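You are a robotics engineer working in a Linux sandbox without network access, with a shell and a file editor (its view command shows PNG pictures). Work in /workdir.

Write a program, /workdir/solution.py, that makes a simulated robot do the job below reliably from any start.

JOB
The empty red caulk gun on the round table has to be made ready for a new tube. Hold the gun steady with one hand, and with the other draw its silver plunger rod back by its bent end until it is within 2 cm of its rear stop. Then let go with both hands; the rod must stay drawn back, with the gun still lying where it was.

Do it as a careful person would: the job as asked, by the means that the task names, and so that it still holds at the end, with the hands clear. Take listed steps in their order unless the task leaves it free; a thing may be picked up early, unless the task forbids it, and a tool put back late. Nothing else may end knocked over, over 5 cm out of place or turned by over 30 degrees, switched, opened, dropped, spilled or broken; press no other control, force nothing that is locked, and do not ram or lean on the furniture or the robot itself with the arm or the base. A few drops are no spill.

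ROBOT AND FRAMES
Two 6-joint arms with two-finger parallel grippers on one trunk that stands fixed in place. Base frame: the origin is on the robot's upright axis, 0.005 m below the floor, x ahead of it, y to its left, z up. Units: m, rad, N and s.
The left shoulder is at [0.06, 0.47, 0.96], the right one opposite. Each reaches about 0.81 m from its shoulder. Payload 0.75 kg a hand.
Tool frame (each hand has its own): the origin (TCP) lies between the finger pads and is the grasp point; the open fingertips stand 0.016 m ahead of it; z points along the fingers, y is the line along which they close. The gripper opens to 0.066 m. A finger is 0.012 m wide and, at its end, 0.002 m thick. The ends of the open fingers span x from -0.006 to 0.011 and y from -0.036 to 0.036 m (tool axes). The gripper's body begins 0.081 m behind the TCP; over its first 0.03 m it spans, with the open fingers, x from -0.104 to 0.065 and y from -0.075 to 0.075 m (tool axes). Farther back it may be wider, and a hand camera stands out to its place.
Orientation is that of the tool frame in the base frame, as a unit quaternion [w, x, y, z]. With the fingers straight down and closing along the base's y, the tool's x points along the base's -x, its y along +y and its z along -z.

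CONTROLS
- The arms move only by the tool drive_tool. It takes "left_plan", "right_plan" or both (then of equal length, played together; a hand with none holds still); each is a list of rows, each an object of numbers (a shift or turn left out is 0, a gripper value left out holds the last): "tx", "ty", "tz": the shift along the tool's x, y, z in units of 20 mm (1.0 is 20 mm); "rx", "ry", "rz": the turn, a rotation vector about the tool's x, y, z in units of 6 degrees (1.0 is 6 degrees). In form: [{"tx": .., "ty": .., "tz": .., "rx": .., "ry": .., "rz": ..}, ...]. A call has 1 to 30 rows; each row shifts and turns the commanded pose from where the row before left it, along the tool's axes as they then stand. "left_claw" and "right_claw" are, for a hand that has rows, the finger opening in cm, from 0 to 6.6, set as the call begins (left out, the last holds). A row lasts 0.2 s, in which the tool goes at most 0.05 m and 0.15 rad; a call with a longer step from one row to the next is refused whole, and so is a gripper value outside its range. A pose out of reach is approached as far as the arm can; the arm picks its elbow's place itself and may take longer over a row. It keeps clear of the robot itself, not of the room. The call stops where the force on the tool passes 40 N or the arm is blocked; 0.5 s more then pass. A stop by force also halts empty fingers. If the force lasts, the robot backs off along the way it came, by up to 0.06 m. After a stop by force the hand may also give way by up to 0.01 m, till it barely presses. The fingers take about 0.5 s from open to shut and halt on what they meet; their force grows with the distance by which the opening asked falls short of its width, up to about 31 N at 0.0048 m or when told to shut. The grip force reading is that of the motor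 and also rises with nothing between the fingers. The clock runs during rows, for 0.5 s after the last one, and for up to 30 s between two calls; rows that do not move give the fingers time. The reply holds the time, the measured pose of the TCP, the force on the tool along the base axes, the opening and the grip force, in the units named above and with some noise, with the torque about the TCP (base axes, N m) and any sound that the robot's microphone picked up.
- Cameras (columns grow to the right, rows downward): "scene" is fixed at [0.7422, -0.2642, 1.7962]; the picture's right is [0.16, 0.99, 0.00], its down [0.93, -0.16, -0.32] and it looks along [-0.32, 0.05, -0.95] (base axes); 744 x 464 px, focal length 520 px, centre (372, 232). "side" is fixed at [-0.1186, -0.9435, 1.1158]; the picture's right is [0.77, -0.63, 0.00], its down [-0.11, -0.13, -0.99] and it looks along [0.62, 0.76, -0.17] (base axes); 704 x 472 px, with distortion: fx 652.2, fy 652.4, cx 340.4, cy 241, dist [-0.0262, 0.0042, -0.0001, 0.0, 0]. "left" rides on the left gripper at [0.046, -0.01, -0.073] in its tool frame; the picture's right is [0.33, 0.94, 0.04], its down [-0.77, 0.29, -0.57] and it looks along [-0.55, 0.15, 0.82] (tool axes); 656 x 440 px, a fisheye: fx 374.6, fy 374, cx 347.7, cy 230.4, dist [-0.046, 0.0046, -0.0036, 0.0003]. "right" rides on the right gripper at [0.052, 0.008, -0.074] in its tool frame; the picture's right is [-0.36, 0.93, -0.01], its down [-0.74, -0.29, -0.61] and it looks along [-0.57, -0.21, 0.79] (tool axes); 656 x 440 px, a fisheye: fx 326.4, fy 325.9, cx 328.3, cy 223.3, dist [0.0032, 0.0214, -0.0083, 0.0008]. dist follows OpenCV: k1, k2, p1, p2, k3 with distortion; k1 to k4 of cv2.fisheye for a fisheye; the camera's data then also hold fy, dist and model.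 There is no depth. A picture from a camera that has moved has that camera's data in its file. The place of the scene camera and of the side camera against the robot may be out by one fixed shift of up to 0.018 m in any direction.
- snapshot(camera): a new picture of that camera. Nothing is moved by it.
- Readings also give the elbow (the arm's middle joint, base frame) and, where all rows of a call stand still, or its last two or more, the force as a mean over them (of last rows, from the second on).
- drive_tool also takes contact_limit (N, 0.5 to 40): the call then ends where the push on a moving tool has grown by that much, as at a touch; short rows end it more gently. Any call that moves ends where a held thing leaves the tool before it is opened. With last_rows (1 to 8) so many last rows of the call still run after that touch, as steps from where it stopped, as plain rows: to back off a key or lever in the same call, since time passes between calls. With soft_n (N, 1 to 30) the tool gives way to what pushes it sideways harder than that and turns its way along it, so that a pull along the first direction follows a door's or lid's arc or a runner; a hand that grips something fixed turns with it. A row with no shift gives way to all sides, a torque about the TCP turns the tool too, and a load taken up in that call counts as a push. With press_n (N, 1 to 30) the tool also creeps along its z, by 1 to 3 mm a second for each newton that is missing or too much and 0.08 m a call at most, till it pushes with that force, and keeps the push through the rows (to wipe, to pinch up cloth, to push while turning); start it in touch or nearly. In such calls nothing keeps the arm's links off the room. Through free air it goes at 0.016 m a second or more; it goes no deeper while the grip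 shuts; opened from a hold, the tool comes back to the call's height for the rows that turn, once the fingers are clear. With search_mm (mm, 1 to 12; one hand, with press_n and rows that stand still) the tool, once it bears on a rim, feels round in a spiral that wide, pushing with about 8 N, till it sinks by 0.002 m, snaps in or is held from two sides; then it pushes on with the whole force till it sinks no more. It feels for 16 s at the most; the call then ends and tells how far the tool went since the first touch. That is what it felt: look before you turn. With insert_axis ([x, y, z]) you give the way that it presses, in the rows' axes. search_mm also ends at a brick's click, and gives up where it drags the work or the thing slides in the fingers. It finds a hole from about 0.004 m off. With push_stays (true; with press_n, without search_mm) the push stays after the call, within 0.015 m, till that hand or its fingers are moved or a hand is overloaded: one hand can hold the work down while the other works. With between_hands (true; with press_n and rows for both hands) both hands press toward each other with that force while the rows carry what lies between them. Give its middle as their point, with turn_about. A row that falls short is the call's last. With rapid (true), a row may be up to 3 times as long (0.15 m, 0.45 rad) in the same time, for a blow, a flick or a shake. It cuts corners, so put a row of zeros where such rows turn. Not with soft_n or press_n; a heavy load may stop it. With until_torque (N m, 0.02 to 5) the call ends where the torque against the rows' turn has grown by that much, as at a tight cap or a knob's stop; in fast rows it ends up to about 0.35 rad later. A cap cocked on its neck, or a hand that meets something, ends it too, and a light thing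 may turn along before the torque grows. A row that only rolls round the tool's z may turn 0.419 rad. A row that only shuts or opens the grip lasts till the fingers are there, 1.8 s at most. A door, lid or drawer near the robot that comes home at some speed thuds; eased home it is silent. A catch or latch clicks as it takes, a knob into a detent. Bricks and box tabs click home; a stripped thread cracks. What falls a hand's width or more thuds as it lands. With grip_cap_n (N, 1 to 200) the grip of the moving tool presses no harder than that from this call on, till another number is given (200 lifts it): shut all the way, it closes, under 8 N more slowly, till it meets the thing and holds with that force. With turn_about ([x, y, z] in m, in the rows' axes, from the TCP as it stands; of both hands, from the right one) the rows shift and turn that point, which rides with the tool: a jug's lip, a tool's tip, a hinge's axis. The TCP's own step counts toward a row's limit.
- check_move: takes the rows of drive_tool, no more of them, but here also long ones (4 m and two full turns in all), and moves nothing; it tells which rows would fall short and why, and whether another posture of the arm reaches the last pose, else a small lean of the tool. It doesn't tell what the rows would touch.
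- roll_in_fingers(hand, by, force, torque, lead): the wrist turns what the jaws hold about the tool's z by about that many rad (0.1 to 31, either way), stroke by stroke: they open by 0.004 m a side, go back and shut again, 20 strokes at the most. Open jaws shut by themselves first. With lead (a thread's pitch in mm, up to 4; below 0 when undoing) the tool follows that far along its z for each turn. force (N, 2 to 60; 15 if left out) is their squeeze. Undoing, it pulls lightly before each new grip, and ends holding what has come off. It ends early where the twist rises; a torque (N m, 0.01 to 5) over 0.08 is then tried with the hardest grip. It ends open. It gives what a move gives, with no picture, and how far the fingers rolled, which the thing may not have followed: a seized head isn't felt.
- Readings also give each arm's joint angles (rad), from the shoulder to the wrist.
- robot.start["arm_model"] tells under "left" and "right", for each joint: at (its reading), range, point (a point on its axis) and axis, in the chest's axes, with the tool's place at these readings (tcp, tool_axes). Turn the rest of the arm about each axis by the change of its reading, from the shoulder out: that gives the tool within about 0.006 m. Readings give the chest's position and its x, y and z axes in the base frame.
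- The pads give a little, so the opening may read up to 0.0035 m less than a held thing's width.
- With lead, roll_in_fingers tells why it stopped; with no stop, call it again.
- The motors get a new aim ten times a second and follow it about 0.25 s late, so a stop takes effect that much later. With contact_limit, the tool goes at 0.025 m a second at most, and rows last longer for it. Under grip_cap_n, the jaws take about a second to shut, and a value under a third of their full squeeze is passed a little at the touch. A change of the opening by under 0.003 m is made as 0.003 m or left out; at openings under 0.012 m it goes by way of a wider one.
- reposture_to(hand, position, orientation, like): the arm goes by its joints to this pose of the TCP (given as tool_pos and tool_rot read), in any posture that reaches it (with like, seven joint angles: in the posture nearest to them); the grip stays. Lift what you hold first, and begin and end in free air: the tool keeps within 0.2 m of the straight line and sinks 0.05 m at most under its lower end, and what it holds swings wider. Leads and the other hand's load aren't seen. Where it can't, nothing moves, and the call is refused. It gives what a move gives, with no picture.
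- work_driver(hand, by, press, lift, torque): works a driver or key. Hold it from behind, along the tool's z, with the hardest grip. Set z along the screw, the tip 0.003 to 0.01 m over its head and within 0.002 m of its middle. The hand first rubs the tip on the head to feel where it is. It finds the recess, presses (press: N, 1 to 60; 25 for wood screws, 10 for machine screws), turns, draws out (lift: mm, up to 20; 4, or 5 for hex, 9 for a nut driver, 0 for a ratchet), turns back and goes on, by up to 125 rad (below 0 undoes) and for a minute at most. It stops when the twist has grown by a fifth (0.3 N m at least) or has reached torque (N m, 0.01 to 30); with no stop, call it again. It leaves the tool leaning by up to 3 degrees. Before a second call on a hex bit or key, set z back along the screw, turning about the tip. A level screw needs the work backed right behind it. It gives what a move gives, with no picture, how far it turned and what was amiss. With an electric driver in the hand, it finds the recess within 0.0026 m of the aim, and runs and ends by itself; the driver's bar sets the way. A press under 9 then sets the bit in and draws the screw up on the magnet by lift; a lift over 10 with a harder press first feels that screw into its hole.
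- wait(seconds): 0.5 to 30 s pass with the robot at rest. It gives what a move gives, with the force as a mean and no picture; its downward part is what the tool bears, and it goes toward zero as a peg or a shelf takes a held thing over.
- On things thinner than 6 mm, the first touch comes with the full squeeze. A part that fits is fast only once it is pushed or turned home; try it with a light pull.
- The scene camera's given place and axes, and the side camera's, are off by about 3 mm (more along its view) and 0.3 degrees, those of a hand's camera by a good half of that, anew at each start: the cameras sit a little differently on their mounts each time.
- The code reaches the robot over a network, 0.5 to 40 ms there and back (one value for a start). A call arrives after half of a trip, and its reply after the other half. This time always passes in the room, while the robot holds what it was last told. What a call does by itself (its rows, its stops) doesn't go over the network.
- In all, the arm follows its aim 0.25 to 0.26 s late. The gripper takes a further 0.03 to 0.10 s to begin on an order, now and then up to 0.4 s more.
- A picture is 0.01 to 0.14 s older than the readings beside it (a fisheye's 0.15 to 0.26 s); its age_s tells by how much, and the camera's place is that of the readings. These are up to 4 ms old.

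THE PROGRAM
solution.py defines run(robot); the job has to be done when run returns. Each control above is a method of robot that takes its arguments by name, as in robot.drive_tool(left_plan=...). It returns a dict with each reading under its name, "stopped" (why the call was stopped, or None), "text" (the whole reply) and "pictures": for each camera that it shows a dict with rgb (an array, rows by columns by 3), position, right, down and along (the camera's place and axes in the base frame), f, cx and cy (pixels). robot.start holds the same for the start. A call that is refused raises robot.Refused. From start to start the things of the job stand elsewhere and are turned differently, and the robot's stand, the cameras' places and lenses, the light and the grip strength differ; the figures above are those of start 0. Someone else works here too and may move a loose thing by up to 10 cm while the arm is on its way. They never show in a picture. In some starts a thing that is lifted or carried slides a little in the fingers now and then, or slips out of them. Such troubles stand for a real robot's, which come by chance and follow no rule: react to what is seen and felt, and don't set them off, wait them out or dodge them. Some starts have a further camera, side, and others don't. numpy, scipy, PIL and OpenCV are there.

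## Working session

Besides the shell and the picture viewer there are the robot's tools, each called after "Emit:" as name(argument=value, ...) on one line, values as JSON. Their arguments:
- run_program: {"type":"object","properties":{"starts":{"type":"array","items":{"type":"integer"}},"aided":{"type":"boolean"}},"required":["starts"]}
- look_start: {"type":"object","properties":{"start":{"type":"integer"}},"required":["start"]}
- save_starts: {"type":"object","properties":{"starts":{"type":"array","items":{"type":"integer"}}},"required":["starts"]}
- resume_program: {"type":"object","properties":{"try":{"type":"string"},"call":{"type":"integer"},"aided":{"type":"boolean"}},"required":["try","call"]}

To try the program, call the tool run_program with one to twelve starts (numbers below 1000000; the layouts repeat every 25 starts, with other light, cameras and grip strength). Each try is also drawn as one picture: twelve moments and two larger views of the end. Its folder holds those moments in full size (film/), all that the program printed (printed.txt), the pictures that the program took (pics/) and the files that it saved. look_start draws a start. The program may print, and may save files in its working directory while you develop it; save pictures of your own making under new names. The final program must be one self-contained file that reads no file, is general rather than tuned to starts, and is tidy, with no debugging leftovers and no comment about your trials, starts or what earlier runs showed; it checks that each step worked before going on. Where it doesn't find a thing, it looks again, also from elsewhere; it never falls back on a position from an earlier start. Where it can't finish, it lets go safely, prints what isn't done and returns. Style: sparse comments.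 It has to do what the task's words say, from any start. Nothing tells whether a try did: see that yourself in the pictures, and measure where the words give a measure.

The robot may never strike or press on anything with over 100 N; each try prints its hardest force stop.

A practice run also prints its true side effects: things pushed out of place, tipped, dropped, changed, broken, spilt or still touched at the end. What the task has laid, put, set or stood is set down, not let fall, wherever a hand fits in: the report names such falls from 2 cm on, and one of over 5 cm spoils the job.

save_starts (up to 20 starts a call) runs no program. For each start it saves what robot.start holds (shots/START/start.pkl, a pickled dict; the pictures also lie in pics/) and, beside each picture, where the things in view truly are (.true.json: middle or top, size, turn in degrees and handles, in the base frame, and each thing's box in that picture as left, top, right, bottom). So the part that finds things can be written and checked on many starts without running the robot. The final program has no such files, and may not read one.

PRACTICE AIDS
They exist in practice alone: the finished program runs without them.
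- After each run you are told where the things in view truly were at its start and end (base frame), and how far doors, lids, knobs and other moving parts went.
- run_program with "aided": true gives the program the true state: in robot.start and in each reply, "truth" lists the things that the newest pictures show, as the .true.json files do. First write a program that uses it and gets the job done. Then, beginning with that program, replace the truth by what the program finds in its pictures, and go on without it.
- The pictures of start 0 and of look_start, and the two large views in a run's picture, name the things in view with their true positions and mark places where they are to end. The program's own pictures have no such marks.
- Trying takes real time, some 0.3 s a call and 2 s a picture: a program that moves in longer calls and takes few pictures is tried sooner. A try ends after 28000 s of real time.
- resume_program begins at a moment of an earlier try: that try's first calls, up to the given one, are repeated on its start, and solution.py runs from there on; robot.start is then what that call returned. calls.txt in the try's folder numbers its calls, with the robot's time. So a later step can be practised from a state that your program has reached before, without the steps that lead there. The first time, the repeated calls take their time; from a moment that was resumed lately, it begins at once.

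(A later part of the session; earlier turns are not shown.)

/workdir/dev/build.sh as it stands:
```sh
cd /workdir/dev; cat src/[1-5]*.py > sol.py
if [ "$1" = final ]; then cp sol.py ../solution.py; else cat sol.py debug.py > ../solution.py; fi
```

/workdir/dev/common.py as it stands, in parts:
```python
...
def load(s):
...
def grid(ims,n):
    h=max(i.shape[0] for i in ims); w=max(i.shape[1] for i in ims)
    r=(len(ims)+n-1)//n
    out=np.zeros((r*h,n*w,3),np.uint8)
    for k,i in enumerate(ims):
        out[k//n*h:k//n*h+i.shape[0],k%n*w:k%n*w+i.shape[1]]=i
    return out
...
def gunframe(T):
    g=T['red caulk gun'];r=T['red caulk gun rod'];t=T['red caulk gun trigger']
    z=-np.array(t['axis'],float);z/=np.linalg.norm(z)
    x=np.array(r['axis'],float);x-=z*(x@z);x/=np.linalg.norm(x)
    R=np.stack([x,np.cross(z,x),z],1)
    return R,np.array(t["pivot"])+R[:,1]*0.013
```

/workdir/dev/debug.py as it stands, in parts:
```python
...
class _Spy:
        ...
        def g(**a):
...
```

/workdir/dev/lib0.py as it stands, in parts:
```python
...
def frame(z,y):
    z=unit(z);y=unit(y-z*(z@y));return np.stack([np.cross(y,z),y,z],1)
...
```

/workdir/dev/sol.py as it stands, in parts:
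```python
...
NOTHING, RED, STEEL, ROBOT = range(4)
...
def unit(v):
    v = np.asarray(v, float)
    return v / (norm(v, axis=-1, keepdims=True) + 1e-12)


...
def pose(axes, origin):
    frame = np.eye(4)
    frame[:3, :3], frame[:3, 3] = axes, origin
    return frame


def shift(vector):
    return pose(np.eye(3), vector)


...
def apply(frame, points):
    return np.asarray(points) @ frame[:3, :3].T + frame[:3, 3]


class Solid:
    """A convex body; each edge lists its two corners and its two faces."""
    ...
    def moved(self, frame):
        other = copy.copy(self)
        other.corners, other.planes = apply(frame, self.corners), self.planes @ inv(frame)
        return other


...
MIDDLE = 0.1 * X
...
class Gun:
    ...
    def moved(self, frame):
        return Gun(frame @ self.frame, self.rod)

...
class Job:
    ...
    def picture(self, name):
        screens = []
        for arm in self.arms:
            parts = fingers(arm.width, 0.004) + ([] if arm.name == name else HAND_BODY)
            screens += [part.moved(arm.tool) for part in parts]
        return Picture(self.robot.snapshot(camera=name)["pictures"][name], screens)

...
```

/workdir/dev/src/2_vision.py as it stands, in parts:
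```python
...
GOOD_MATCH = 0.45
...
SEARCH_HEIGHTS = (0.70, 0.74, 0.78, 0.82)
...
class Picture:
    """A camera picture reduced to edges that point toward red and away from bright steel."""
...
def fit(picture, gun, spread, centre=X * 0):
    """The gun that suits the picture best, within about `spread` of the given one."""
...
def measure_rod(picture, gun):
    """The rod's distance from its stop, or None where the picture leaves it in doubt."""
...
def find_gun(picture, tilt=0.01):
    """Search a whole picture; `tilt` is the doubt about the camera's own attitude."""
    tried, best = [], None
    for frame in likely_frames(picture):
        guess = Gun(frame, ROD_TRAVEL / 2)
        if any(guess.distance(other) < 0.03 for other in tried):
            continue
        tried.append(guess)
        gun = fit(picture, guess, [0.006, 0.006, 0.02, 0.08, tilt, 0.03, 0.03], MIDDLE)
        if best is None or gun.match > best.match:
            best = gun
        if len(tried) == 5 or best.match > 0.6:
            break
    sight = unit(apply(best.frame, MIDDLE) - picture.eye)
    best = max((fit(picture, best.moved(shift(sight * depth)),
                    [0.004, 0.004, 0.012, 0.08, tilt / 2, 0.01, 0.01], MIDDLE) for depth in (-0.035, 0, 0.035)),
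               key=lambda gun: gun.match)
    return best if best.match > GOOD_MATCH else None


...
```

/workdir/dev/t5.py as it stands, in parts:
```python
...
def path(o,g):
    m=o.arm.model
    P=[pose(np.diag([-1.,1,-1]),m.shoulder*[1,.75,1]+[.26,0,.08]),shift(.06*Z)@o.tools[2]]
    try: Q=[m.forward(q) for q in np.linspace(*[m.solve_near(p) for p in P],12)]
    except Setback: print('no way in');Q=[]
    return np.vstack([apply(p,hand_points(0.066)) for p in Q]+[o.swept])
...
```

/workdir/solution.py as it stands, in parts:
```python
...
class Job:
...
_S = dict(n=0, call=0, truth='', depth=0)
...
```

Emit:
run_program(starts=[100,102,103,105,107,108,109,111,112,113,114,115])

```text
start 100: the program ran to its end; ended at 65 s after 42 calls; force stops 0; side effects: none; picture: runs/013_start100/film.png
truly, at the start (base frame, m): red caulk gun middle [0.59, -0.004, 0.764], turned -39.0 degrees; red caulk gun rod middle [0.575, 0.061, 0.764], slid to 0.12 (shut 0.0, open 0.16); red caulk gun trigger middle [0.513, 0.023, 0.764], turned to -0.0 degrees (shut 0.0, open 24.0); rag bundle middle [0.687, 0.258, 0.818]; rag box middle [0.706, 0.213, 0.801], turned -81.0 degrees; trash bag roll middle [0.719, 0.164, 0.815], turned -81.0 degrees
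truly, at the end (base frame, m): red caulk gun middle [0.589, -0.003, 0.764], turned -40.0 degrees; red caulk gun rod middle [0.486, 0.136, 0.764], slid to 0.0048 (shut 0.0, open 0.16); rag bundle middle [0.687, 0.258, 0.818]
truly, parts that move: red caulk gun rod slides from 0 (shut) to 160 (open) mm: 120 at the start, 4.8 to 120 on the way, 4.8 at the end; red caulk gun trigger turns from 0 (shut) to 24 (open) degrees: -0 at the start, -0 to -0 on the way, -0 at the end
survey rod 0.120 m 0.76 
plan 2.0 right handle gap 0.031 risk 0.0 0.0
survey rod 0.006 m 0.78 off 0.001

start 102: the program ran to its end; ended at 66 s after 42 calls; force stops 0; side effects: none; picture: runs/013_start102/film.png
truly, at the start (base frame, m): red caulk gun middle [0.592, -0.026, 0.763], turned -40.0 degrees; red caulk gun rod middle [0.578, 0.039, 0.763], slid to 0.12 (shut 0.0, open 0.16); red caulk gun trigger middle [0.515, 0.002, 0.763], turned to -0.0 degrees (shut 0.0, open 24.0); rag bundle middle [0.685, 0.24, 0.816]; rag box middle [0.704, 0.195, 0.797], turned -80.0 degrees; trash bag roll middle [0.718, 0.147, 0.81], turned -79.0 degrees
truly, at the end (base frame, m): red caulk gun middle [0.592, -0.027, 0.763], turned -40.0 degrees; red caulk gun rod middle [0.491, 0.111, 0.763], slid to 0.0073 (shut 0.0, open 0.16); rag bundle middle [0.685, 0.24, 0.816]
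truly, parts that move: red caulk gun rod slides from 0 (shut) to 160 (open) mm: 120 at the start, 7.3 to 120.2 on the way, 7.3 at the end; red caulk gun trigger turns from 0 (shut) to 24 (open) degrees: -0 at the start, -0 to -0 on the way, -0 at the end
survey rod 0.120 m 0.89 
plan 2.3 right handle gap 0.033 risk 0.0 0.0
survey rod 0.008 m 0.88 off 0.001

start 103: the program ran to its end; ended at 72 s after 43 calls; force stops 0; side effects: none; picture: runs/013_start103/film.png
truly, at the start (base frame, m): red caulk gun middle [0.55, -0.032, 0.748], turned -25.0 degrees; red caulk gun rod middle [0.52, 0.027, 0.754], slid to 0.12 (shut 0.0, open 0.16); red caulk gun trigger middle [0.469, -0.024, 0.741], turned to -0.0 degrees (shut 0.0, open 24.0); rag bundle middle [0.678, 0.282, 0.808]; trash bag roll middle [0.706, 0.19, 0.799], turned -81.0 degrees; rag box middle [0.694, 0.236, 0.786], turned -81.0 degrees
truly, at the end (base frame, m): red caulk gun middle [0.549, -0.03, 0.748], turned -25.0 degrees; red caulk gun rod middle [0.416, 0.078, 0.752], slid to 0.0067 (shut 0.0, open 0.16); rag bundle middle [0.678, 0.282, 0.808]
truly, parts that move: red caulk gun rod slides from 0 (shut) to 160 (open) mm: 120 at the start, 6.7 to 123.2 on the way, 6.7 at the end; red caulk gun trigger turns from 0 (shut) to 24 (open) degrees: -0 at the start, -0 to -0 on the way, -0 at the end
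survey rod 0.120 m 0.86 
plan 4.5 right handle gap 0.027 risk 0.0 0.0
survey rod 0.006 m 0.73 off 0.003

start 105: the program ran to its end; ended at 66 s after 42 calls; force stops 0; side effects: none; picture: runs/013_start105/film.png
truly, at the start (base frame, m): red caulk gun middle [0.554, -0.094, 0.756], turned -57.0 degrees; red caulk gun rod middle [0.56, -0.027, 0.756], slid to 0.12 (shut 0.0, open 0.16); red caulk gun trigger middle [0.489, -0.044, 0.756], turned to -0.0 degrees (shut 0.0, open 24.0)
truly, at the end (base frame, m): red caulk gun middle [0.552, -0.09, 0.756], turned -56.0 degrees; red caulk gun rod middle [0.494, 0.072, 0.756], slid to 0.0057 (shut 0.0, open 0.16); tape measure middle [0.645, -0.399, 0.743], turned -52.0 degrees
truly, parts that move: red caulk gun rod slides from 0 (shut) to 160 (open) mm: 120 at the start, 5.7 to 120 on the way, 5.7 at the end; red caulk gun trigger turns from 0 (shut) to 24 (open) degrees: -0 at the start, -0 to -0 on the way, -0 at the end
survey rod 0.120 m 0.82 
plan 1.2 right front plate gap 0.194 risk 0.0 0.0
survey rod 0.006 m 0.82 off 0.006

start 107: the program ran to its end; ended at 69 s after 42 calls; force stops 0; side effects: none; picture: runs/013_start107/film.png
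truly, at the start (base frame, m): red caulk gun middle [0.533, -0.115, 0.746], turned -43.0 degrees; red caulk gun rod middle [0.522, -0.049, 0.752], slid to 0.12 (shut 0.0, open 0.16); red caulk gun trigger middle [0.458, -0.082, 0.739], turned to -0.0 degrees (shut 0.0, open 24.0); rag bundle middle [0.708, 0.147, 0.805]; tape measure middle [0.654, -0.369, 0.739], turned -49.0 degrees; trash bag roll middle [0.726, 0.049, 0.802], turned -89.0 degrees; rag box middle [0.721, 0.099, 0.788], turned -89.0 degrees
truly, at the end (base frame, m): red caulk gun middle [0.531, -0.112, 0.746], turned -43.0 degrees; red caulk gun rod middle [0.436, 0.031, 0.749], slid to 0.006 (shut 0.0, open 0.16); red caulk gun trigger middle [0.456, -0.08, 0.739], turned to -0.0 degrees (shut 0.0, open 24.0)
truly, parts that move: red caulk gun rod slides from 0 (shut) to 160 (open) mm: 120 at the start, 6 to 121.5 on the way, 6 at the end; red caulk gun trigger turns from 0 (shut) to 24 (open) degrees: -0 at the start, -0 to -0 on the way, -0 at the end
survey rod 0.120 m 0.88 
plan 3.3 right handle gap 0.031 risk 0.0 0.0
survey rod 0.008 m 0.87 off 0.004

start 108: the program ran to its end; ended at 64 s after 42 calls; force stops 0; side effects: none; picture: runs/013_start108/film.png
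truly, at the start (base frame, m): red caulk gun middle [0.549, -0.113, 0.759], turned -24.0 degrees; red caulk gun rod middle [0.517, -0.054, 0.759], slid to 0.12 (shut 0.0, open 0.16); red caulk gun trigger middle [0.467, -0.108, 0.759], turned to -0.0 degrees (shut 0.0, open 24.0); rag bundle middle [0.673, 0.206, 0.812]; trash bag roll middle [0.696, 0.113, 0.804], turned -84.0 degrees; rag box middle [0.687, 0.159, 0.791], turned -84.0 degrees
truly, at the end (base frame, m): red caulk gun middle [0.548, -0.111, 0.759], turned -23.0 degrees; red caulk gun rod middle [0.412, -0.007, 0.759], slid to 0.007 (shut 0.0, open 0.16); red caulk gun trigger middle [0.466, -0.106, 0.759], turned to -0.0 degrees (shut 0.0, open 24.0); rag bundle middle [0.673, 0.206, 0.812]
truly, parts that move: red caulk gun rod slides from 0 (shut) to 160 (open) mm: 120 at the start, 7 to 120 on the way, 7 at the end; red caulk gun trigger turns from 0 (shut) to 24 (open) degrees: -0 at the start, -0 to -0 on the way, -0 at the end
survey rod 0.118 m 0.87 
plan 4.0 right handle gap 0.025 risk 0.0 0.0
survey rod 0.006 m 0.86 off 0.004

start 109: the program ran to its end; ended at 73 s after 44 calls; force stops 0; side effects: none; picture: runs/013_start109/film.png
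truly, at the start (base frame, m): red caulk gun middle [0.52, -0.189, 0.765], turned 26.0 degrees; red caulk gun rod middle [0.454, -0.174, 0.765], slid to 0.12 (shut 0.0, open 0.16); lid middle [0.725, -0.37, 0.941], turned -12.0 degrees; red caulk gun trigger middle [0.462, -0.247, 0.765], turned to -0.0 degrees (shut 0.0, open 24.0); tape measure middle [0.581, -0.371, 0.752], turned -50.0 degrees; motor oil bottle middle [0.725, -0.37, 0.842], turned -12.0 degrees; trash bag roll middle [0.658, 0.049, 0.81], turned -89.0 degrees; rag bundle middle [0.642, 0.145, 0.818]; rag box middle [0.652, 0.097, 0.798], turned -90.0 degrees; chuck key middle [0.683, -0.284, 0.743], turned 150.0 degrees; service leaflet middle [0.709, -0.39, 0.735], its own corners [[0.642, -0.288, 0.735], [0.59, -0.419, 0.735], [0.777, -0.492, 0.735], [0.828, -0.362, 0.735]], 100% lying open
truly, at the end (base frame, m): red caulk gun middle [0.519, -0.191, 0.765], turned 25.0 degrees; red caulk gun rod middle [0.354, -0.223, 0.765], slid to 0.0095 (shut 0.0, open 0.16); red caulk gun trigger middle [0.461, -0.249, 0.765], turned to -0.0 degrees (shut 0.0, open 24.0); tape measure middle [0.581, -0.371, 0.752], turned -50.0 degrees; lid middle [0.725, -0.37, 0.941], turned -12.0 degrees
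truly, parts that move: red caulk gun rod slides from 0 (shut) to 160 (open) mm: 120 at the start, 9.5 to 122.1 on the way, 9.5 at the end; red caulk gun trigger turns from 0 (shut) to 24 (open) degrees: -0 at the start, -0 to -0 on the way, -0 at the end
survey rod 0.120 m 0.76 
plan 8.2 left rear disc gap 0.033 risk 0.0 0.0
survey rod 0.006 m 0.76 off 0.002

start 111: the program ran to its end; ended at 64 s after 42 calls; force stops 0; side effects: none; picture: runs/013_start111/film.png
truly, at the start (base frame, m): red caulk gun middle [0.586, -0.143, 0.759], turned -51.0 degrees; red caulk gun rod middle [0.586, -0.076, 0.759], slid to 0.12 (shut 0.0, open 0.16); red caulk gun trigger middle [0.517, -0.1, 0.759], turned to -0.0 degrees (shut 0.0, open 24.0); rag bundle middle [0.713, 0.145, 0.812]; rag box middle [0.721, 0.097, 0.788], turned -88.0 degrees; trash bag roll middle [0.727, 0.052, 0.8], turned -88.0 degrees
truly, at the end (base frame, m): red caulk gun middle [0.586, -0.141, 0.759], turned -51.0 degrees; red caulk gun rod middle [0.515, 0.015, 0.759], slid to 0.0061 (shut 0.0, open 0.16); red caulk gun trigger middle [0.517, -0.098, 0.759], turned to -0.0 degrees (shut 0.0, open 24.0)
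truly, parts that move: red caulk gun rod slides from 0 (shut) to 160 (open) mm: 120 at the start, 6.1 to 120 on the way, 6.1 at the end; red caulk gun trigger turns from 0 (shut) to 24 (open) degrees: -0 at the start, -0 to -0 on the way, -0 at the end
survey rod 0.120 m 0.85 
plan 3.1 right handle gap 0.030 risk 0.0 0.0
survey rod 0.004 m 0.82 off 0.001

start 112: the program ran to its end; ended at 63 s after 42 calls; force stops 0; side effects: none; picture: runs/013_start112/film.png
truly, at the start (base frame, m): red caulk gun middle [0.552, -0.145, 0.763], turned -31.0 degrees; red caulk gun rod middle [0.528, -0.082, 0.763], slid to 0.12 (shut 0.0, open 0.16); red caulk gun trigger middle [0.472, -0.129, 0.763], turned to -0.0 degrees (shut 0.0, open 24.0); rag bundle middle [0.668, 0.163, 0.816]; rag box middle [0.683, 0.116, 0.794], turned -83.0 degrees; trash bag roll middle [0.693, 0.069, 0.807], turned -83.0 degrees; tape measure middle [0.663, -0.357, 0.751], turned -43.0 degrees
truly, at the end (base frame, m): red caulk gun middle [0.55, -0.143, 0.763], turned -31.0 degrees; red caulk gun rod middle [0.427, -0.019, 0.763], slid to 0.0023 (shut 0.0, open 0.16); red caulk gun trigger middle [0.47, -0.126, 0.763], turned to -0.0 degrees (shut 0.0, open 24.0)
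truly, parts that move: red caulk gun rod slides from 0 (shut) to 160 (open) mm: 120 at the start, 2.3 to 120 on the way, 2.3 at the end; red caulk gun trigger turns from 0 (shut) to 24 (open) degrees: -0 at the start, -0 to -0 on the way, -0 at the end
survey rod 0.120 m 0.91 
plan 4.9 right handle gap 0.016 risk 0.0 0.1
survey rod 0.002 m 0.88 off 0.002

start 113: the program ran to its end; ended at 69 s after 42 calls; force stops 0; side effects: none; picture: runs/013_start113/film.png
truly, at the start (base frame, m): red caulk gun middle [0.555, -0.102, 0.749], turned -53.0 degrees; red caulk gun rod middle [0.556, -0.035, 0.749], slid to 0.12 (shut 0.0, open 0.16); red caulk gun trigger middle [0.487, -0.058, 0.749], turned to -0.0 degrees (shut 0.0, open 24.0); rag bundle middle [0.699, 0.223, 0.803]; trash bag roll middle [0.724, 0.128, 0.796], turned -83.0 degrees; rag box middle [0.714, 0.176, 0.783], turned -84.0 degrees
truly, at the end (base frame, m): red caulk gun middle [0.556, -0.1, 0.749], turned -52.0 degrees; red caulk gun rod middle [0.486, 0.059, 0.749], slid to 0.0045 (shut 0.0, open 0.16); red caulk gun trigger middle [0.487, -0.056, 0.749], turned to -0.0 degrees (shut 0.0, open 24.0)
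truly, parts that move: red caulk gun rod slides from 0 (shut) to 160 (open) mm: 120 at the start, 4.5 to 120 on the way, 4.5 at the end; red caulk gun trigger turns from 0 (shut) to 24 (open) degrees: -0 at the start, -0 to -0 on the way, -0 at the end
survey rod 0.120 m 0.80 
plan 2.8 right handle gap 0.031 risk 0.0 0.0
survey rod 0.002 m 0.82 off 0.002

start 114: the program ran to its end; ended at 152 s after 91 calls; force stops 0; side effects: none; picture: runs/013_start114/film.png
truly, at the start (base frame, m): red caulk gun middle [0.541, -0.175, 0.754], turned 33.0 degrees; red caulk gun rod middle [0.474, -0.169, 0.754], slid to 0.12 (shut 0.0, open 0.16); red caulk gun trigger middle [0.491, -0.24, 0.754], turned to -0.0 degrees (shut 0.0, open 24.0); tape measure middle [0.594, -0.353, 0.743], turned -50.0 degrees; trash bag roll middle [0.676, 0.066, 0.799], turned -90.0 degrees; rag bundle middle [0.662, 0.162, 0.807]; rag box middle [0.671, 0.114, 0.786], turned -90.0 degrees; lid middle [0.738, -0.354, 0.95], turned -12.0 degrees; motor oil bottle middle [0.738, -0.354, 0.841], turned -12.0 degrees
truly, at the end (base frame, m): red caulk gun middle [0.535, -0.174, 0.754], turned 32.0 degrees; red caulk gun rod middle [0.371, -0.227, 0.754], slid to 0.0054 (shut 0.0, open 0.16); red caulk gun trigger middle [0.484, -0.238, 0.754], turned to -0.0 degrees (shut 0.0, open 24.0); tape measure middle [0.594, -0.353, 0.743], turned -50.0 degrees; lid middle [0.738, -0.354, 0.95], turned -12.0 degrees
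truly, parts that move: red caulk gun rod slides from 0 (shut) to 160 (open) mm: 120 at the start, 2.7 to 120.2 on the way, 5.4 at the end; red caulk gun trigger turns from 0 (shut) to 24 (open) degrees: -0 at the start, -0 to -0 on the way, -0 at the end
survey rod 0.120 m 0.85 
plan inf
SETBACK the two hands cannot both reach the gun
survey rod 0.120 m 0.84 
plan inf
plan inf
plan 6.9 left rear disc gap 0.038 risk 0.0 0.0
plan inf
survey rod 0.120 m 0.85 off 0.018
plan 6.9 left rear disc gap 0.037 risk 0.0 0.0
survey rod 0.004 m 0.71 off 0.018
survey rod 0.004 m 0.70 off 0.007

start 115: the program ran to its end; ended at 67 s after 42 calls; force stops 0; side effects: none; picture: runs/013_start115/film.png
truly, at the start (base frame, m): red caulk gun middle [0.573, -0.019, 0.757], turned -34.0 degrees; red caulk gun rod middle [0.552, 0.045, 0.757], slid to 0.12 (shut 0.0, open 0.16); red caulk gun trigger middle [0.494, 0.002, 0.757], turned to -0.0 degrees (shut 0.0, open 24.0); rag bundle middle [0.698, 0.228, 0.81]; trash bag roll middle [0.723, 0.137, 0.799], turned -82.0 degrees; rag box middle [0.712, 0.181, 0.786], turned -82.0 degrees
truly, at the end (base frame, m): red caulk gun middle [0.57, -0.014, 0.757], turned -34.0 degrees; red caulk gun rod middle [0.453, 0.116, 0.757], slid to 0.0026 (shut 0.0, open 0.16)
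truly, parts that move: red caulk gun rod slides from 0 (shut) to 160 (open) mm: 120 at the start, 2.6 to 122.6 on the way, 2.6 at the end; red caulk gun trigger turns from 0 (shut) to 24 (open) degrees: -0 at the start, -0 to -0 on the way, -0 at the end
survey rod 0.120 m 0.90 
plan 2.2 right handle gap 0.030 risk 0.0 0.0
survey rod 0.004 m 0.90 off 0.005
```

Emit:
run_program(starts=[104,106,110,116,117,118,119,120,121,122,123,124])

```text
start 104: the program ran to its end; ended at 68 s after 42 calls; force stops 0; side effects: none; picture: runs/014_start104/film.png
truly, at the start (base frame, m): red caulk gun middle [0.511, 0.012, 0.757], turned -35.0 degrees; red caulk gun rod middle [0.492, 0.076, 0.763], slid to 0.12 (shut 0.0, open 0.16); rag bundle middle [0.64, 0.261, 0.817]; red caulk gun trigger middle [0.433, 0.034, 0.75], turned to -0.0 degrees (shut 0.0, open 24.0); rag box middle [0.661, 0.216, 0.799], turned -78.0 degrees; trash bag roll middle [0.676, 0.168, 0.812], turned -78.0 degrees
truly, at the end (base frame, m): red caulk gun middle [0.512, 0.014, 0.757], turned -35.0 degrees; red caulk gun rod middle [0.394, 0.145, 0.76], slid to 0.0015 (shut 0.0, open 0.16); rag bundle middle [0.64, 0.261, 0.817]; red caulk gun trigger middle [0.433, 0.036, 0.75], turned to -0.0 degrees (shut 0.0, open 24.0)
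truly, parts that move: red caulk gun rod slides from 0 (shut) to 160 (open) mm: 120 at the start, 1.5 to 120 on the way, 1.5 at the end; red caulk gun trigger turns from 0 (shut) to 24 (open) degrees: -0 at the start, -0 to -0 on the way, -0 at the end
survey rod 0.120 m 0.84 
plan 2.4 right handle gap 0.033 risk 0.0 0.0
survey rod 0.002 m 0.78 off 0.003

start 106: the program ran to its end; ended at 69 s after 46 calls; force stops 0; side effects: none; picture: runs/014_start106/film.png
truly, at the start (base frame, m): red caulk gun middle [0.506, -0.156, 0.744], turned -49.0 degrees; red caulk gun rod middle [0.503, -0.089, 0.751], slid to 0.12 (shut 0.0, open 0.16); red caulk gun trigger middle [0.436, -0.115, 0.738], turned to -0.0 degrees (shut 0.0, open 24.0); tape measure middle [0.643, -0.393, 0.739], turned -48.0 degrees; rag bundle middle [0.688, 0.124, 0.804]; lid middle [0.787, -0.388, 0.942], turned -10.0 degrees; chuck key middle [0.743, -0.303, 0.729], turned 152.0 degrees
truly, at the end (base frame, m): red caulk gun middle [0.506, -0.156, 0.744], turned -49.0 degrees; red caulk gun rod middle [0.425, -0.001, 0.748], slid to 0.0026 (shut 0.0, open 0.16); red caulk gun trigger middle [0.435, -0.116, 0.738], turned to -0.0 degrees (shut 0.0, open 24.0); tape measure middle [0.643, -0.393, 0.739], turned -48.0 degrees
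truly, parts that move: red caulk gun rod slides from 0 (shut) to 160 (open) mm: 120 at the start, 2.6 to 120.8 on the way, 2.6 at the end; red caulk gun trigger turns from 0 (shut) to 24 (open) degrees: -0 at the start, -0 to -0 on the way, -0 at the end
survey rod 0.120 m 0.76 
plan 1.0 right front plate gap 0.194 risk 0.0 0.0
survey rod 0.002 m 0.78 off 0.002

start 110: the program ran to its end; ended at 76 s after 50 calls; force stops 0; side effects: none; picture: runs/014_start110/film.png
truly, at the start (base frame, m): red caulk gun middle [0.565, -0.091, 0.758], turned 39.0 degrees; red caulk gun rod middle [0.498, -0.092, 0.758], slid to 0.12 (shut 0.0, open 0.16); red caulk gun trigger middle [0.523, -0.161, 0.758], turned to -0.0 degrees (shut 0.0, open 24.0); tape measure middle [0.658, -0.265, 0.746], turned -41.0 degrees; lid middle [0.8, -0.242, 0.944], turned -3.0 degrees
truly, at the end (base frame, m): red caulk gun middle [0.566, -0.09, 0.758], turned 39.0 degrees; red caulk gun rod middle [0.412, -0.162, 0.758], slid to 0.0085 (shut 0.0, open 0.16); red caulk gun trigger middle [0.523, -0.16, 0.758], turned to -0.0 degrees (shut 0.0, open 24.0); rag bundle middle [0.639, 0.254, 0.811]
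truly, parts that move: red caulk gun rod slides from 0 (shut) to 160 (open) mm: 120 at the start, 8.5 to 120 on the way, 8.5 at the end; red caulk gun trigger turns from 0 (shut) to 24 (open) degrees: -0 at the start, -0 to -0 on the way, -0 at the end
survey rod 0.120 m 0.76 
plan 4.3 left rear disc gap 0.035 risk 0.0 0.0
survey rod 0.008 m 0.77 off 0.004

start 116: the program ran to its end; ended at 68 s after 42 calls; force stops 0; side effects: none; picture: runs/014_start116/film.png
truly, at the start (base frame, m): red caulk gun middle [0.517, -0.102, 0.755], turned -39.0 degrees; red caulk gun rod middle [0.502, -0.037, 0.762], slid to 0.12 (shut 0.0, open 0.16); red caulk gun trigger middle [0.441, -0.074, 0.749], turned to -0.0 degrees (shut 0.0, open 24.0); rag bundle middle [0.677, 0.174, 0.815]; trash bag roll middle [0.698, 0.083, 0.802], turned -84.0 degrees; rag box middle [0.689, 0.127, 0.79], turned -84.0 degrees
truly, at the end (base frame, m): red caulk gun middle [0.516, -0.101, 0.755], turned -41.0 degrees; red caulk gun rod middle [0.413, 0.04, 0.759], slid to 0.0034 (shut 0.0, open 0.16); red caulk gun trigger middle [0.44, -0.071, 0.749], turned to -0.0 degrees (shut 0.0, open 24.0)
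truly, parts that move: red caulk gun rod slides from 0 (shut) to 160 (open) mm: 120 at the start, 3.4 to 120 on the way, 3.4 at the end; red caulk gun trigger turns from 0 (shut) to 24 (open) degrees: -0 at the start, -0 to -0 on the way, -0 at the end
survey rod 0.120 m 0.84 
plan 3.7 right handle gap 0.028 risk 0.0 0.0
survey rod 0.000 m 0.85 off 0.003

start 117: the program ran to its end; ended at 66 s after 42 calls; force stops 0; side effects: none; picture: runs/014_start117/film.png
truly, at the start (base frame, m): red caulk gun middle [0.558, -0.114, 0.753], turned -19.0 degrees; red caulk gun rod middle [0.522, -0.058, 0.753], slid to 0.12 (shut 0.0, open 0.16); red caulk gun trigger middle [0.476, -0.115, 0.753], turned to -0.0 degrees (shut 0.0, open 24.0); rag bundle middle [0.694, 0.166, 0.807]; trash bag roll middle [0.712, 0.068, 0.802], turned -89.0 degrees; rag box middle [0.706, 0.118, 0.789], turned -89.0 degrees; tape measure middle [0.639, -0.35, 0.741], turned -49.0 degrees; lid middle [0.783, -0.348, 0.931], turned -11.0 degrees; chuck key middle [0.741, -0.262, 0.731], turned 151.0 degrees
truly, at the end (base frame, m): red caulk gun middle [0.555, -0.113, 0.753], turned -20.0 degrees; red caulk gun rod middle [0.414, -0.018, 0.753], slid to 0.008 (shut 0.0, open 0.16); red caulk gun trigger middle [0.473, -0.112, 0.753], turned to -0.0 degrees (shut 0.0, open 24.0); tape measure middle [0.639, -0.35, 0.741], turned -49.0 degrees
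truly, parts that move: red caulk gun rod slides from 0 (shut) to 160 (open) mm: 120 at the start, 8 to 120.2 on the way, 8 at the end; red caulk gun trigger turns from 0 (shut) to 24 (open) degrees: -0 at the start, -0 to -0 on the way, -0 at the end
survey rod 0.120 m 0.85 
plan 3.3 right handle gap 0.031 risk 0.0 0.0
survey rod 0.006 m 0.76 off 0.003

start 118: the program ran to its end; ended at 65 s after 42 calls; force stops 0; side effects: none; picture: runs/014_start118/film.png
truly, at the start (base frame, m): red caulk gun middle [0.534, -0.022, 0.757], turned -45.0 degrees; red caulk gun rod middle [0.526, 0.045, 0.757], slid to 0.12 (shut 0.0, open 0.16); red caulk gun trigger middle [0.46, 0.013, 0.757], turned to -0.0 degrees (shut 0.0, open 24.0); rag bundle middle [0.611, 0.265, 0.811]; trash bag roll middle [0.646, 0.172, 0.806], turned -79.0 degrees; rag box middle [0.631, 0.22, 0.792], turned -79.0 degrees
truly, at the end (base frame, m): red caulk gun middle [0.535, -0.022, 0.757], turned -44.0 degrees; red caulk gun rod middle [0.442, 0.127, 0.757], slid to 0.0025 (shut 0.0, open 0.16); rag bundle middle [0.611, 0.265, 0.811]; rag box middle [0.631, 0.22, 0.792], turned -79.0 degrees; trash bag roll middle [0.646, 0.172, 0.806], turned -79.0 degrees
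truly, parts that move: red caulk gun rod slides from 0 (shut) to 160 (open) mm: 120 at the start, 2.5 to 120 on the way, 2.5 at the end; red caulk gun trigger turns from 0 (shut) to 24 (open) degrees: -0 at the start, -0 to -0 on the way, -0 at the end
survey rod 0.118 m 0.83 
plan 2.5 right handle gap 0.030 risk 0.0 0.2
survey rod 0.002 m 0.77 off 0.002

start 119: the program ran to its end; ended at 67 s after 42 calls; force stops 0; side effects: none; picture: runs/014_start119/film.png
truly, at the start (base frame, m): red caulk gun middle [0.564, 0.011, 0.767], turned 130.0 degrees; red caulk gun rod middle [0.566, -0.056, 0.767], slid to 0.12 (shut 0.0, open 0.16); tape measure middle [0.655, -0.279, 0.754], turned -45.0 degrees; lid middle [0.798, -0.266, 0.963], turned -7.0 degrees; red caulk gun trigger middle [0.635, -0.031, 0.767], turned to -0.0 degrees (shut 0.0, open 24.0); motor oil bottle middle [0.798, -0.266, 0.854], turned -7.0 degrees; chuck key middle [0.75, -0.184, 0.745], turned 155.0 degrees; rag bundle middle [0.672, 0.239, 0.82]; trash bag roll middle [0.698, 0.142, 0.817], turned -85.0 degrees; service leaflet middle [0.784, -0.288, 0.737], its own corners [[0.709, -0.192, 0.737], [0.668, -0.325, 0.737], [0.86, -0.384, 0.737], [0.9, -0.25, 0.737]], 100% lying open; rag box middle [0.688, 0.193, 0.804], turned -85.0 degrees
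truly, at the end (base frame, m): red caulk gun middle [0.564, 0.01, 0.767], turned 129.0 degrees; red caulk gun rod middle [0.638, -0.146, 0.767], slid to 0.0048 (shut 0.0, open 0.16); rag bundle middle [0.672, 0.239, 0.82]
truly, parts that move: red caulk gun rod slides from 0 (shut) to 160 (open) mm: 120 at the start, 4.8 to 122.5 on the way, 4.8 at the end; red caulk gun trigger turns from 0 (shut) to 24 (open) degrees: -0 at the start, -0 to -0 on the way, -0 at the end
survey rod 0.120 m 0.85 
plan 15.1 left front plate gap 0.139 risk 0.0 2.5
survey rod 0.006 m 0.81 off 0.001

start 120: the program ran to its end; ended at 65 s after 42 calls; force stops 0; side effects: none; picture: runs/014_start120/film.png
truly, at the start (base frame, m): red caulk gun middle [0.554, -0.081, 0.759], turned -49.0 degrees; red caulk gun rod middle [0.551, -0.014, 0.759], slid to 0.12 (shut 0.0, open 0.16); red caulk gun trigger middle [0.483, -0.041, 0.759], turned to -0.0 degrees (shut 0.0, open 24.0); rag bundle middle [0.669, 0.207, 0.812]; tape measure middle [0.67, -0.313, 0.748], turned -43.0 degrees; trash bag roll middle [0.695, 0.113, 0.804], turned -82.0 degrees; rag box middle [0.684, 0.16, 0.791], turned -83.0 degrees
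truly, at the end (base frame, m): red caulk gun middle [0.552, -0.08, 0.759], turned -49.0 degrees; red caulk gun rod middle [0.473, 0.075, 0.759], slid to 0.0036 (shut 0.0, open 0.16); rag bundle middle [0.669, 0.207, 0.812]
truly, parts that move: red caulk gun rod slides from 0 (shut) to 160 (open) mm: 120 at the start, 3.6 to 120 on the way, 3.6 at the end; red caulk gun trigger turns from 0 (shut) to 24 (open) degrees: -0 at the start, -0 to -0 on the way, -0 at the end
survey rod 0.122 m 0.83 
plan 2.2 right front plate gap 0.188 risk 0.2 0.0
survey rod 0.004 m 0.82 off 0.002

start 121: the program ran to its end; ended at 77 s after 44 calls; force stops 0; side effects: none; picture: runs/014_start121/film.png
truly, at the start (base frame, m): red caulk gun middle [0.58, -0.021, 0.761], turned 72.0 degrees; red caulk gun rod middle [0.524, -0.058, 0.761], slid to 0.12 (shut 0.0, open 0.16); red caulk gun trigger middle [0.582, -0.103, 0.761], turned to -0.0 degrees (shut 0.0, open 24.0); trash bag roll middle [0.685, 0.234, 0.801], turned -78.0 degrees; tape measure middle [0.692, -0.195, 0.748], turned -38.0 degrees; rag bundle middle [0.656, 0.323, 0.814]
truly, at the end (base frame, m): red caulk gun middle [0.579, -0.022, 0.761], turned 72.0 degrees; red caulk gun rod middle [0.487, -0.168, 0.761], slid to 0.0061 (shut 0.0, open 0.16); rag bundle middle [0.656, 0.323, 0.814]; rag box middle [0.672, 0.277, 0.789], turned -78.0 degrees
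truly, parts that move: red caulk gun rod slides from 0 (shut) to 160 (open) mm: 120 at the start, 6.1 to 120 on the way, 6.1 at the end; red caulk gun trigger turns from 0 (shut) to 24 (open) degrees: -0 at the start, -0 to -0 on the way, -0 at the end
survey rod 0.120 m 0.81 
plan 2.2 left front plate gap 0.177 risk 0.1 0.0
survey rod 0.006 m 0.63 off 0.001

start 122: the program ran to its end; ended at 75 s after 44 calls; force stops 0; side effects: none; picture: runs/014_start122/film.png
truly, at the start (base frame, m): red caulk gun middle [0.513, -0.142, 0.752], turned 39.0 degrees; red caulk gun rod middle [0.446, -0.143, 0.752], slid to 0.12 (shut 0.0, open 0.16); red caulk gun trigger middle [0.47, -0.212, 0.752], turned to -0.0 degrees (shut 0.0, open 24.0); tape measure middle [0.609, -0.293, 0.742], turned -41.0 degrees; lid middle [0.751, -0.271, 0.93], turned -3.0 degrees; trash bag roll middle [0.623, 0.137, 0.793], turned -81.0 degrees; rag bundle middle [0.597, 0.227, 0.805]; rag box middle [0.611, 0.181, 0.781], turned -81.0 degrees; motor oil bottle middle [0.751, -0.271, 0.83], turned -3.0 degrees
truly, at the end (base frame, m): red caulk gun middle [0.512, -0.144, 0.752], turned 38.0 degrees; red caulk gun rod middle [0.358, -0.213, 0.752], slid to 0.0082 (shut 0.0, open 0.16); red caulk gun trigger middle [0.469, -0.213, 0.752], turned to -0.0 degrees (shut 0.0, open 24.0); rag bundle middle [0.597, 0.227, 0.805]; tape measure middle [0.609, -0.293, 0.742], turned -41.0 degrees; rag box middle [0.611, 0.181, 0.781], turned -81.0 degrees; trash bag roll middle [0.623, 0.137, 0.793], turned -81.0 degrees
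truly, parts that move: red caulk gun rod slides from 0 (shut) to 160 (open) mm: 120 at the start, 4.6 to 120 on the way, 8.2 at the end; red caulk gun trigger turns from 0 (shut) to 24 (open) degrees: -0 at the start, -0 to -0 on the way, -0 at the end
survey rod 0.120 m 0.83 
plan 6.0 left rear disc gap 0.037 risk 0.0 0.0
survey rod 0.008 m 0.82 off 0.002

start 123: the program ran to its end; ended at 88 s after 51 calls; force stops 0; side effects: none; picture: runs/014_start123/film.png
truly, at the start (base frame, m): red caulk gun middle [0.506, -0.09, 0.759], turned 108.0 degrees; red caulk gun rod middle [0.483, -0.153, 0.759], slid to 0.12 (shut 0.0, open 0.16); red caulk gun trigger middle [0.556, -0.155, 0.759], turned to -0.0 degrees (shut 0.0, open 24.0); tape measure middle [0.604, -0.346, 0.748], turned -49.0 degrees; lid middle [0.748, -0.344, 0.93], turned -11.0 degrees
truly, at the end (base frame, m): red caulk gun middle [0.503, -0.098, 0.759], turned 107.0 degrees; red caulk gun rod middle [0.512, -0.276, 0.759], slid to 0.0 (shut 0.0, open 0.16); tape measure middle [0.604, -0.346, 0.748], turned -49.0 degrees; red caulk gun trigger middle [0.551, -0.165, 0.759], turned to -0.0 degrees (shut 0.0, open 24.0); lid middle [0.748, -0.344, 0.93], turned -11.0 degrees; rag bundle middle [0.659, 0.17, 0.812]
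truly, parts that move: red caulk gun rod slides from 0 (shut) to 160 (open) mm: 120 at the start, -0 to 120 on the way, 0 at the end; red caulk gun trigger turns from 0 (shut) to 24 (open) degrees: -0 at the start, -0 to -0 on the way, -0 at the end
survey rod 0.120 m 0.71 
plan 5.9 left front plate gap 0.181 risk 0.0 1.1
swing -5.0
swing -2.0
survey rod 0.020 m 0.64 off 0.026
plan 3.6 left front plate gap 0.299 risk 0.0 0.4
SETBACK the left hand does not see the gun where it was
SETBACK a pose is out of reach
survey rod 0.000 m 0.76 off 0.007

start 124: the program ran to its end; ended at 68 s after 42 calls; force stops 0; side effects: none; picture: runs/014_start124/film.png
truly, at the start (base frame, m): red caulk gun middle [0.514, -0.087, 0.754], turned -63.0 degrees; red caulk gun rod middle [0.527, -0.021, 0.754], slid to 0.12 (shut 0.0, open 0.16); red caulk gun trigger middle [0.455, -0.03, 0.754], turned to -0.0 degrees (shut 0.0, open 24.0); tape measure middle [0.644, -0.339, 0.743], turned -45.0 degrees; rag bundle middle [0.661, 0.18, 0.807]; trash bag roll middle [0.684, 0.086, 0.8], turned -84.0 degrees; rag box middle [0.675, 0.133, 0.787], turned -85.0 degrees; chuck key middle [0.738, -0.244, 0.732], turned 155.0 degrees; lid middle [0.787, -0.326, 0.941], turned -7.0 degrees
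truly, at the end (base frame, m): red caulk gun middle [0.514, -0.084, 0.754], turned -63.0 degrees; red caulk gun rod middle [0.475, 0.084, 0.754], slid to 0.0047 (shut 0.0, open 0.16); tape measure middle [0.644, -0.339, 0.743], turned -45.0 degrees
truly, parts that move: red caulk gun rod slides from 0 (shut) to 160 (open) mm: 120 at the start, 4.7 to 120.8 on the way, 4.7 at the end; red caulk gun trigger turns from 0 (shut) to 24 (open) degrees: -0 at the start, -0 to -0 on the way, -0 at the end
survey rod 0.120 m 0.90 
plan 2.4 right handle gap 0.030 risk 0.0 0.1
survey rod 0.006 m 0.87 off 0.002
```

```bash
cd /workdir/runs/014_start123 && grep -v "^   miss" log.txt | tail -22 | cut -c1-150; python -c "
import cv2,numpy as np,glob
f=sorted(glob.glob('fit*.jpg'))[-3:];print(f)
a=[cv2.imread(x) for x in f]
import sys;sys.path.insert(0,'/workdir/dev')
from common import grid
cv2.imwrite('/workdir/dev/v.png',grid(a,2))"
```

```text
35 r 6 [0.5592, -0.3976, 0.7613] F [-18   0   2] [ 2 -5  5] w 0.0032 0.0037 
36 r 5 [0.5595, -0.3975, 0.7612] F [ 7  0 -1] [ 2 -4  4] w 0.0213 0.0037 
37 r 8 [0.5571, -0.4077, 0.8013] F [16  2 -8] [ 1 -5  7] w 0.0213 0.0037 
38 r 5 [0.5251, -0.4029, 0.9109] F [18  1 -2] [ 2 -4  5] w 0.0213 0.0037 
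39 r 10 [0.3182, -0.3554, 1.0398] F [13  4  4] [ 2 -4  5] w 0.066 0.0037 
40 l 5 [0.4012, 0.0324, 0.7694] F [-2  1  3] [13  4  4] w 0.0198 0.066 
41 l 8 [0.3995, 0.0341, 0.8055] F [  2  -5 -10] [13  4  4] w 0.0198 0.066 
42 l 5 [0.3904, 0.0625, 0.9156] F [ 12 -21  -2] [13  4  4] w 0.0198 0.066 
43 l 14 [0.3189, 0.3528, 1.0414] F [13 -8  4] [12  4  3] w 0.066 0.066 
44  fit m 0.64 rod 0.0228 [ 0.4987 -0.1827  0.8633] [  3.2  -0.2 105.8] len 994
survey rod 0.020 m 0.64 off 0.026
plan 3.6 left front plate gap 0.299 risk 0.0 0.4
45 l 12 [0.3832, 0.0695, 1.0538] F [-16  24 -13] [12  4  3] w 0.066 0.066 
46 l 6 [0.3877, 0.0392, 0.9961] F [ 3 -4  8] [12  4  4] w 0.066 0.066 
47  fit m 0.35 rod 0.0203 [ 0.4759 -0.1892  0.833 ] [  7.6  -0.8 109.3] len 1181
SETBACK the left hand does not see the gun where it was
48 l 5 [0.3877, 0.0392, 0.9961] F [ 3 -3  8] [12  4  4] w 0.066 0.066 
49 l 8 [0.3888, 0.038, 1.0403] F [-18  27 -13] [12  4  3] w 0.066 0.066 
SETBACK a pose is out of reach
50 l 13 [0.3184, 0.3525, 1.0409] F [13 -7  6] [13  5  3] w 0.066 0.066 
51  fit m 0.76 rod 0.0010 [ 0.478  -0.2069  0.7573] [  1.7   0.  106.4] len 904
survey rod 0.000 m 0.76 off 0.007
['fit044.jpg', 'fit047.jpg', 'fit051.jpg']
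```

View /workdir/dev/v.png

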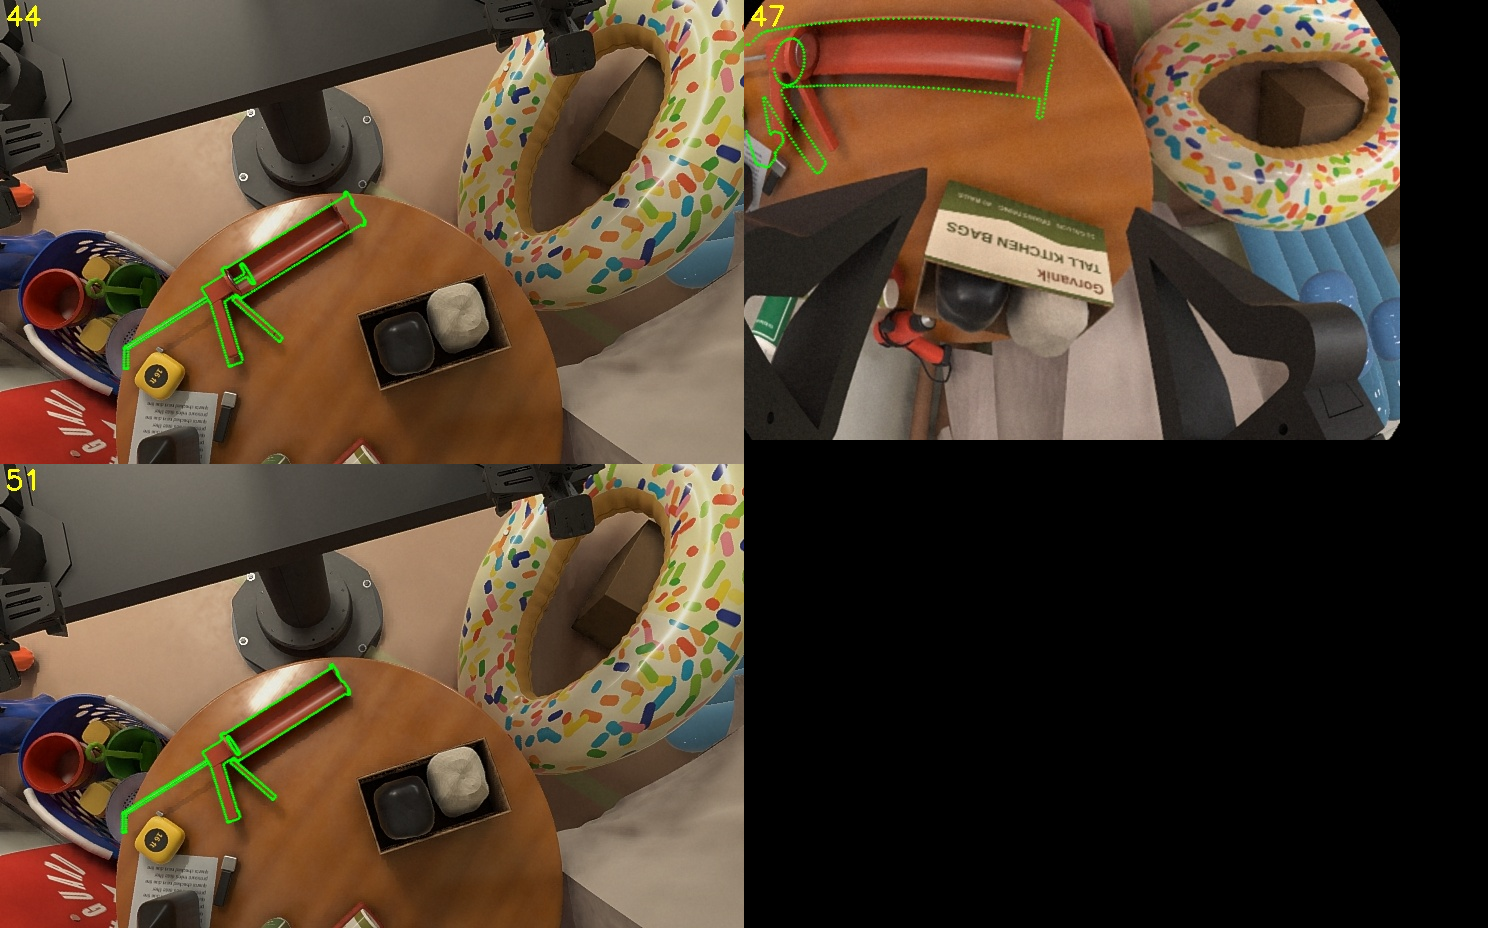

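```bash
cd /workdir/dev && python - <<'E'
f='src/2_vision.py'
s=open(f).read()
a=s.index('    sight = unit(apply(best.frame'); b=s.index('    return best if best.match > GOOD_MATCH')
s=s[:a]+'''    marks = apply(best.frame, [0 * X, MIDDLE])
    guesses = [best.moved(shift((mark - picture.eye) * (height - mark[2]) / (mark - picture.eye)[2]))
               for mark in marks for height in SEARCH_HEIGHTS]
    best = max((fit(picture, guess, [0.004, 0.004, 0.012, 0.08, tilt, 0.02, 0.015], MIDDLE)
                for guess in [best, *guesses]), key=lambda gun: gun.match)
'''+s[b:]
open(f,'w').write(s)
E
sh build.sh; cat > t14.py <<'E'
import os;os.environ['OMP_NUM_THREADS']=os.environ['OPENBLAS_NUM_THREADS']='1'
from t5 import *
from multiprocessing import Pool
np.set_printoptions(precision=3)
def one(d):
    cv2.setNumThreads(1)
    s=int(d.split('start')[-1]);g0=Gun(pose(*gunframe(load(s%25)[1])),.12);out=[]
    for f in sorted(glob.glob(d+'/fit*.pkl')):
        D=pickle.load(open(f,'rb'))
        if D['prior'] is None:
            p=Picture(D['camera'],[Solid(c,ROBOT) for c in D['screens']]);g=find_gun(p)
            if g is None: out.append(f[-7:-4]+' none');continue
            e=(apply(g.frame,MIDDLE)-apply(g0.frame,MIDDLE))*1e3;r=measure_rod(p,g)
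            out.append(f'xy{norm(e[:2]):.0f} z{e[2]:.0f} m{g.match*100:.0f} r{"?" if r is None else round(r*1e3)}')
    return f'{s} '+' | '.join(out)
with Pool(2) as P:
    for l in P.imap(one,sorted(glob.glob('../runs/01[34]*'))): print(l)
E
time python t14.py
```

```text
100 xy2 z3 m76 r120 | xy2 z3 m78 r118 | xy2 z6 m79 r6
102 xy7 z3 m89 r120 | xy7 z5 m86 r120 | xy7 z3 m87 r8
103 xy11 z-1 m86 r120 | xy11 z-1 m83 r120 | xy10 z-2 m73 r6
105 xy18 z8 m82 r120 | xy18 z5 m83 r120 | xy13 z8 m83 r6
107 xy7 z7 m88 r120 | xy7 z8 m85 r120 | xy10 z5 m87 r8
108 xy11 z-4 m87 r118 | xy11 z-2 m83 r118 | xy12 z-17 m87 r6
109 xy15 z6 m77 r118 | xy15 z6 m77 r120 | xy14 z6 m76 r6
111 xy4 z-1 m85 r120 | xy4 z-1 m85 r118 | xy3 z6 m82 r6
112 xy6 z-2 m91 r120 | xy6 z-1 m88 r120 | xy7 z-4 m88 r2
113 xy6 z-5 m80 r120 | xy6 z-4 m82 r118 | xy7 z4 m82 r2
114 xy11 z5 m85 r120 | xy11 z5 m84 r120 | xy12 z13 m86 r120 | xy8 z6 m85 r120 | xy8 z11 m83 r120 | xy7 z-12 m74 r6 | xy5 z14 m68 r6 | xy10 z-0 m70 r4
115 xy7 z4 m90 r120 | xy7 z3 m87 r120 | xy12 z4 m90 r4
104 xy2 z3 m84 r120 | xy2 z5 m82 r120 | xy3 z-7 m78 r2
106 xy9 z3 m76 r120 | xy9 z1 m76 r120 | xy10 z1 m78 r2
110 xy9 z-0 m76 r120 | xy9 z2 m77 r120 | xy7 z15 m77 r8
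116 xy5 z1 m85 r120 | xy4 z0 m83 r118 | xy6 z-15 m84 r0
117 xy7 z3 m85 r120 | xy7 z3 m85 r120 | xy10 z1 m76 r6
118 xy13 z-14 m83 r120 | xy10 z3 m84 r118 | xy12 z6 m77 r2
119 xy21 z-6 m85 r120 | xy21 z-4 m82 r120 | xy22 z-8 m81 r6
120 xy4 z5 m83 r122 | xy4 z4 m83 r120 | xy3 z6 m82 r4
121 xy11 z6 m81 r120 | xy11 z7 m81 r120 | xy10 z5 m63 r6
122 xy10 z10 m83 r120 | xy9 z10 m82 r120 | xy11 z6 m82 r8
123 xy12 z-4 m71 r120 | xy12 z-6 m71 r120 | xy9 z22 m71 r4 | xy18 z-2 m76 r2
124 xy10 z-5 m90 r120 | xy10 z-6 m89 r120 | xy8 z-7 m87 r6
real	2m53.149s
user	5m13.487s
sys	0m21.557s
```

```bash
cd /workdir/dev && cat > fault_blind.py <<'E'
_pic = Job.picture
def _blind(self, name):
    p = _pic(self, name)
    if name == 'scene':
        p = Picture({**p.camera, 'rgb': np.ascontiguousarray(p.camera['rgb'][::-1])}, p.screens)
    return p
Job.picture = _blind
E
cat > fault_stale.py <<'E'
_sv2 = Job.survey
def _stale(self):
    g = _sv2(self)
    if not _S.get('staled'):
        _S['staled'] = 1
        r = np.random.default_rng(int(abs(g.frame[0, 3]) * 1e6)); a = r.uniform(0, 7); d = r.uniform(.02, .08)
        way = d * np.array([np.cos(a), np.sin(a), 0]) if r.random() < .5 else d * r.choice([-1, 1]) * g.frame[:3, 0] * [1, 1, 0]
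        print('stale by', way @ g.frame[:3, :3]); g = g.moved(shift(way))
    return g
Job.survey = _stale
E
sh build.sh; cat fault_blind.py >> ../solution.py
```

```text
(no output)
```

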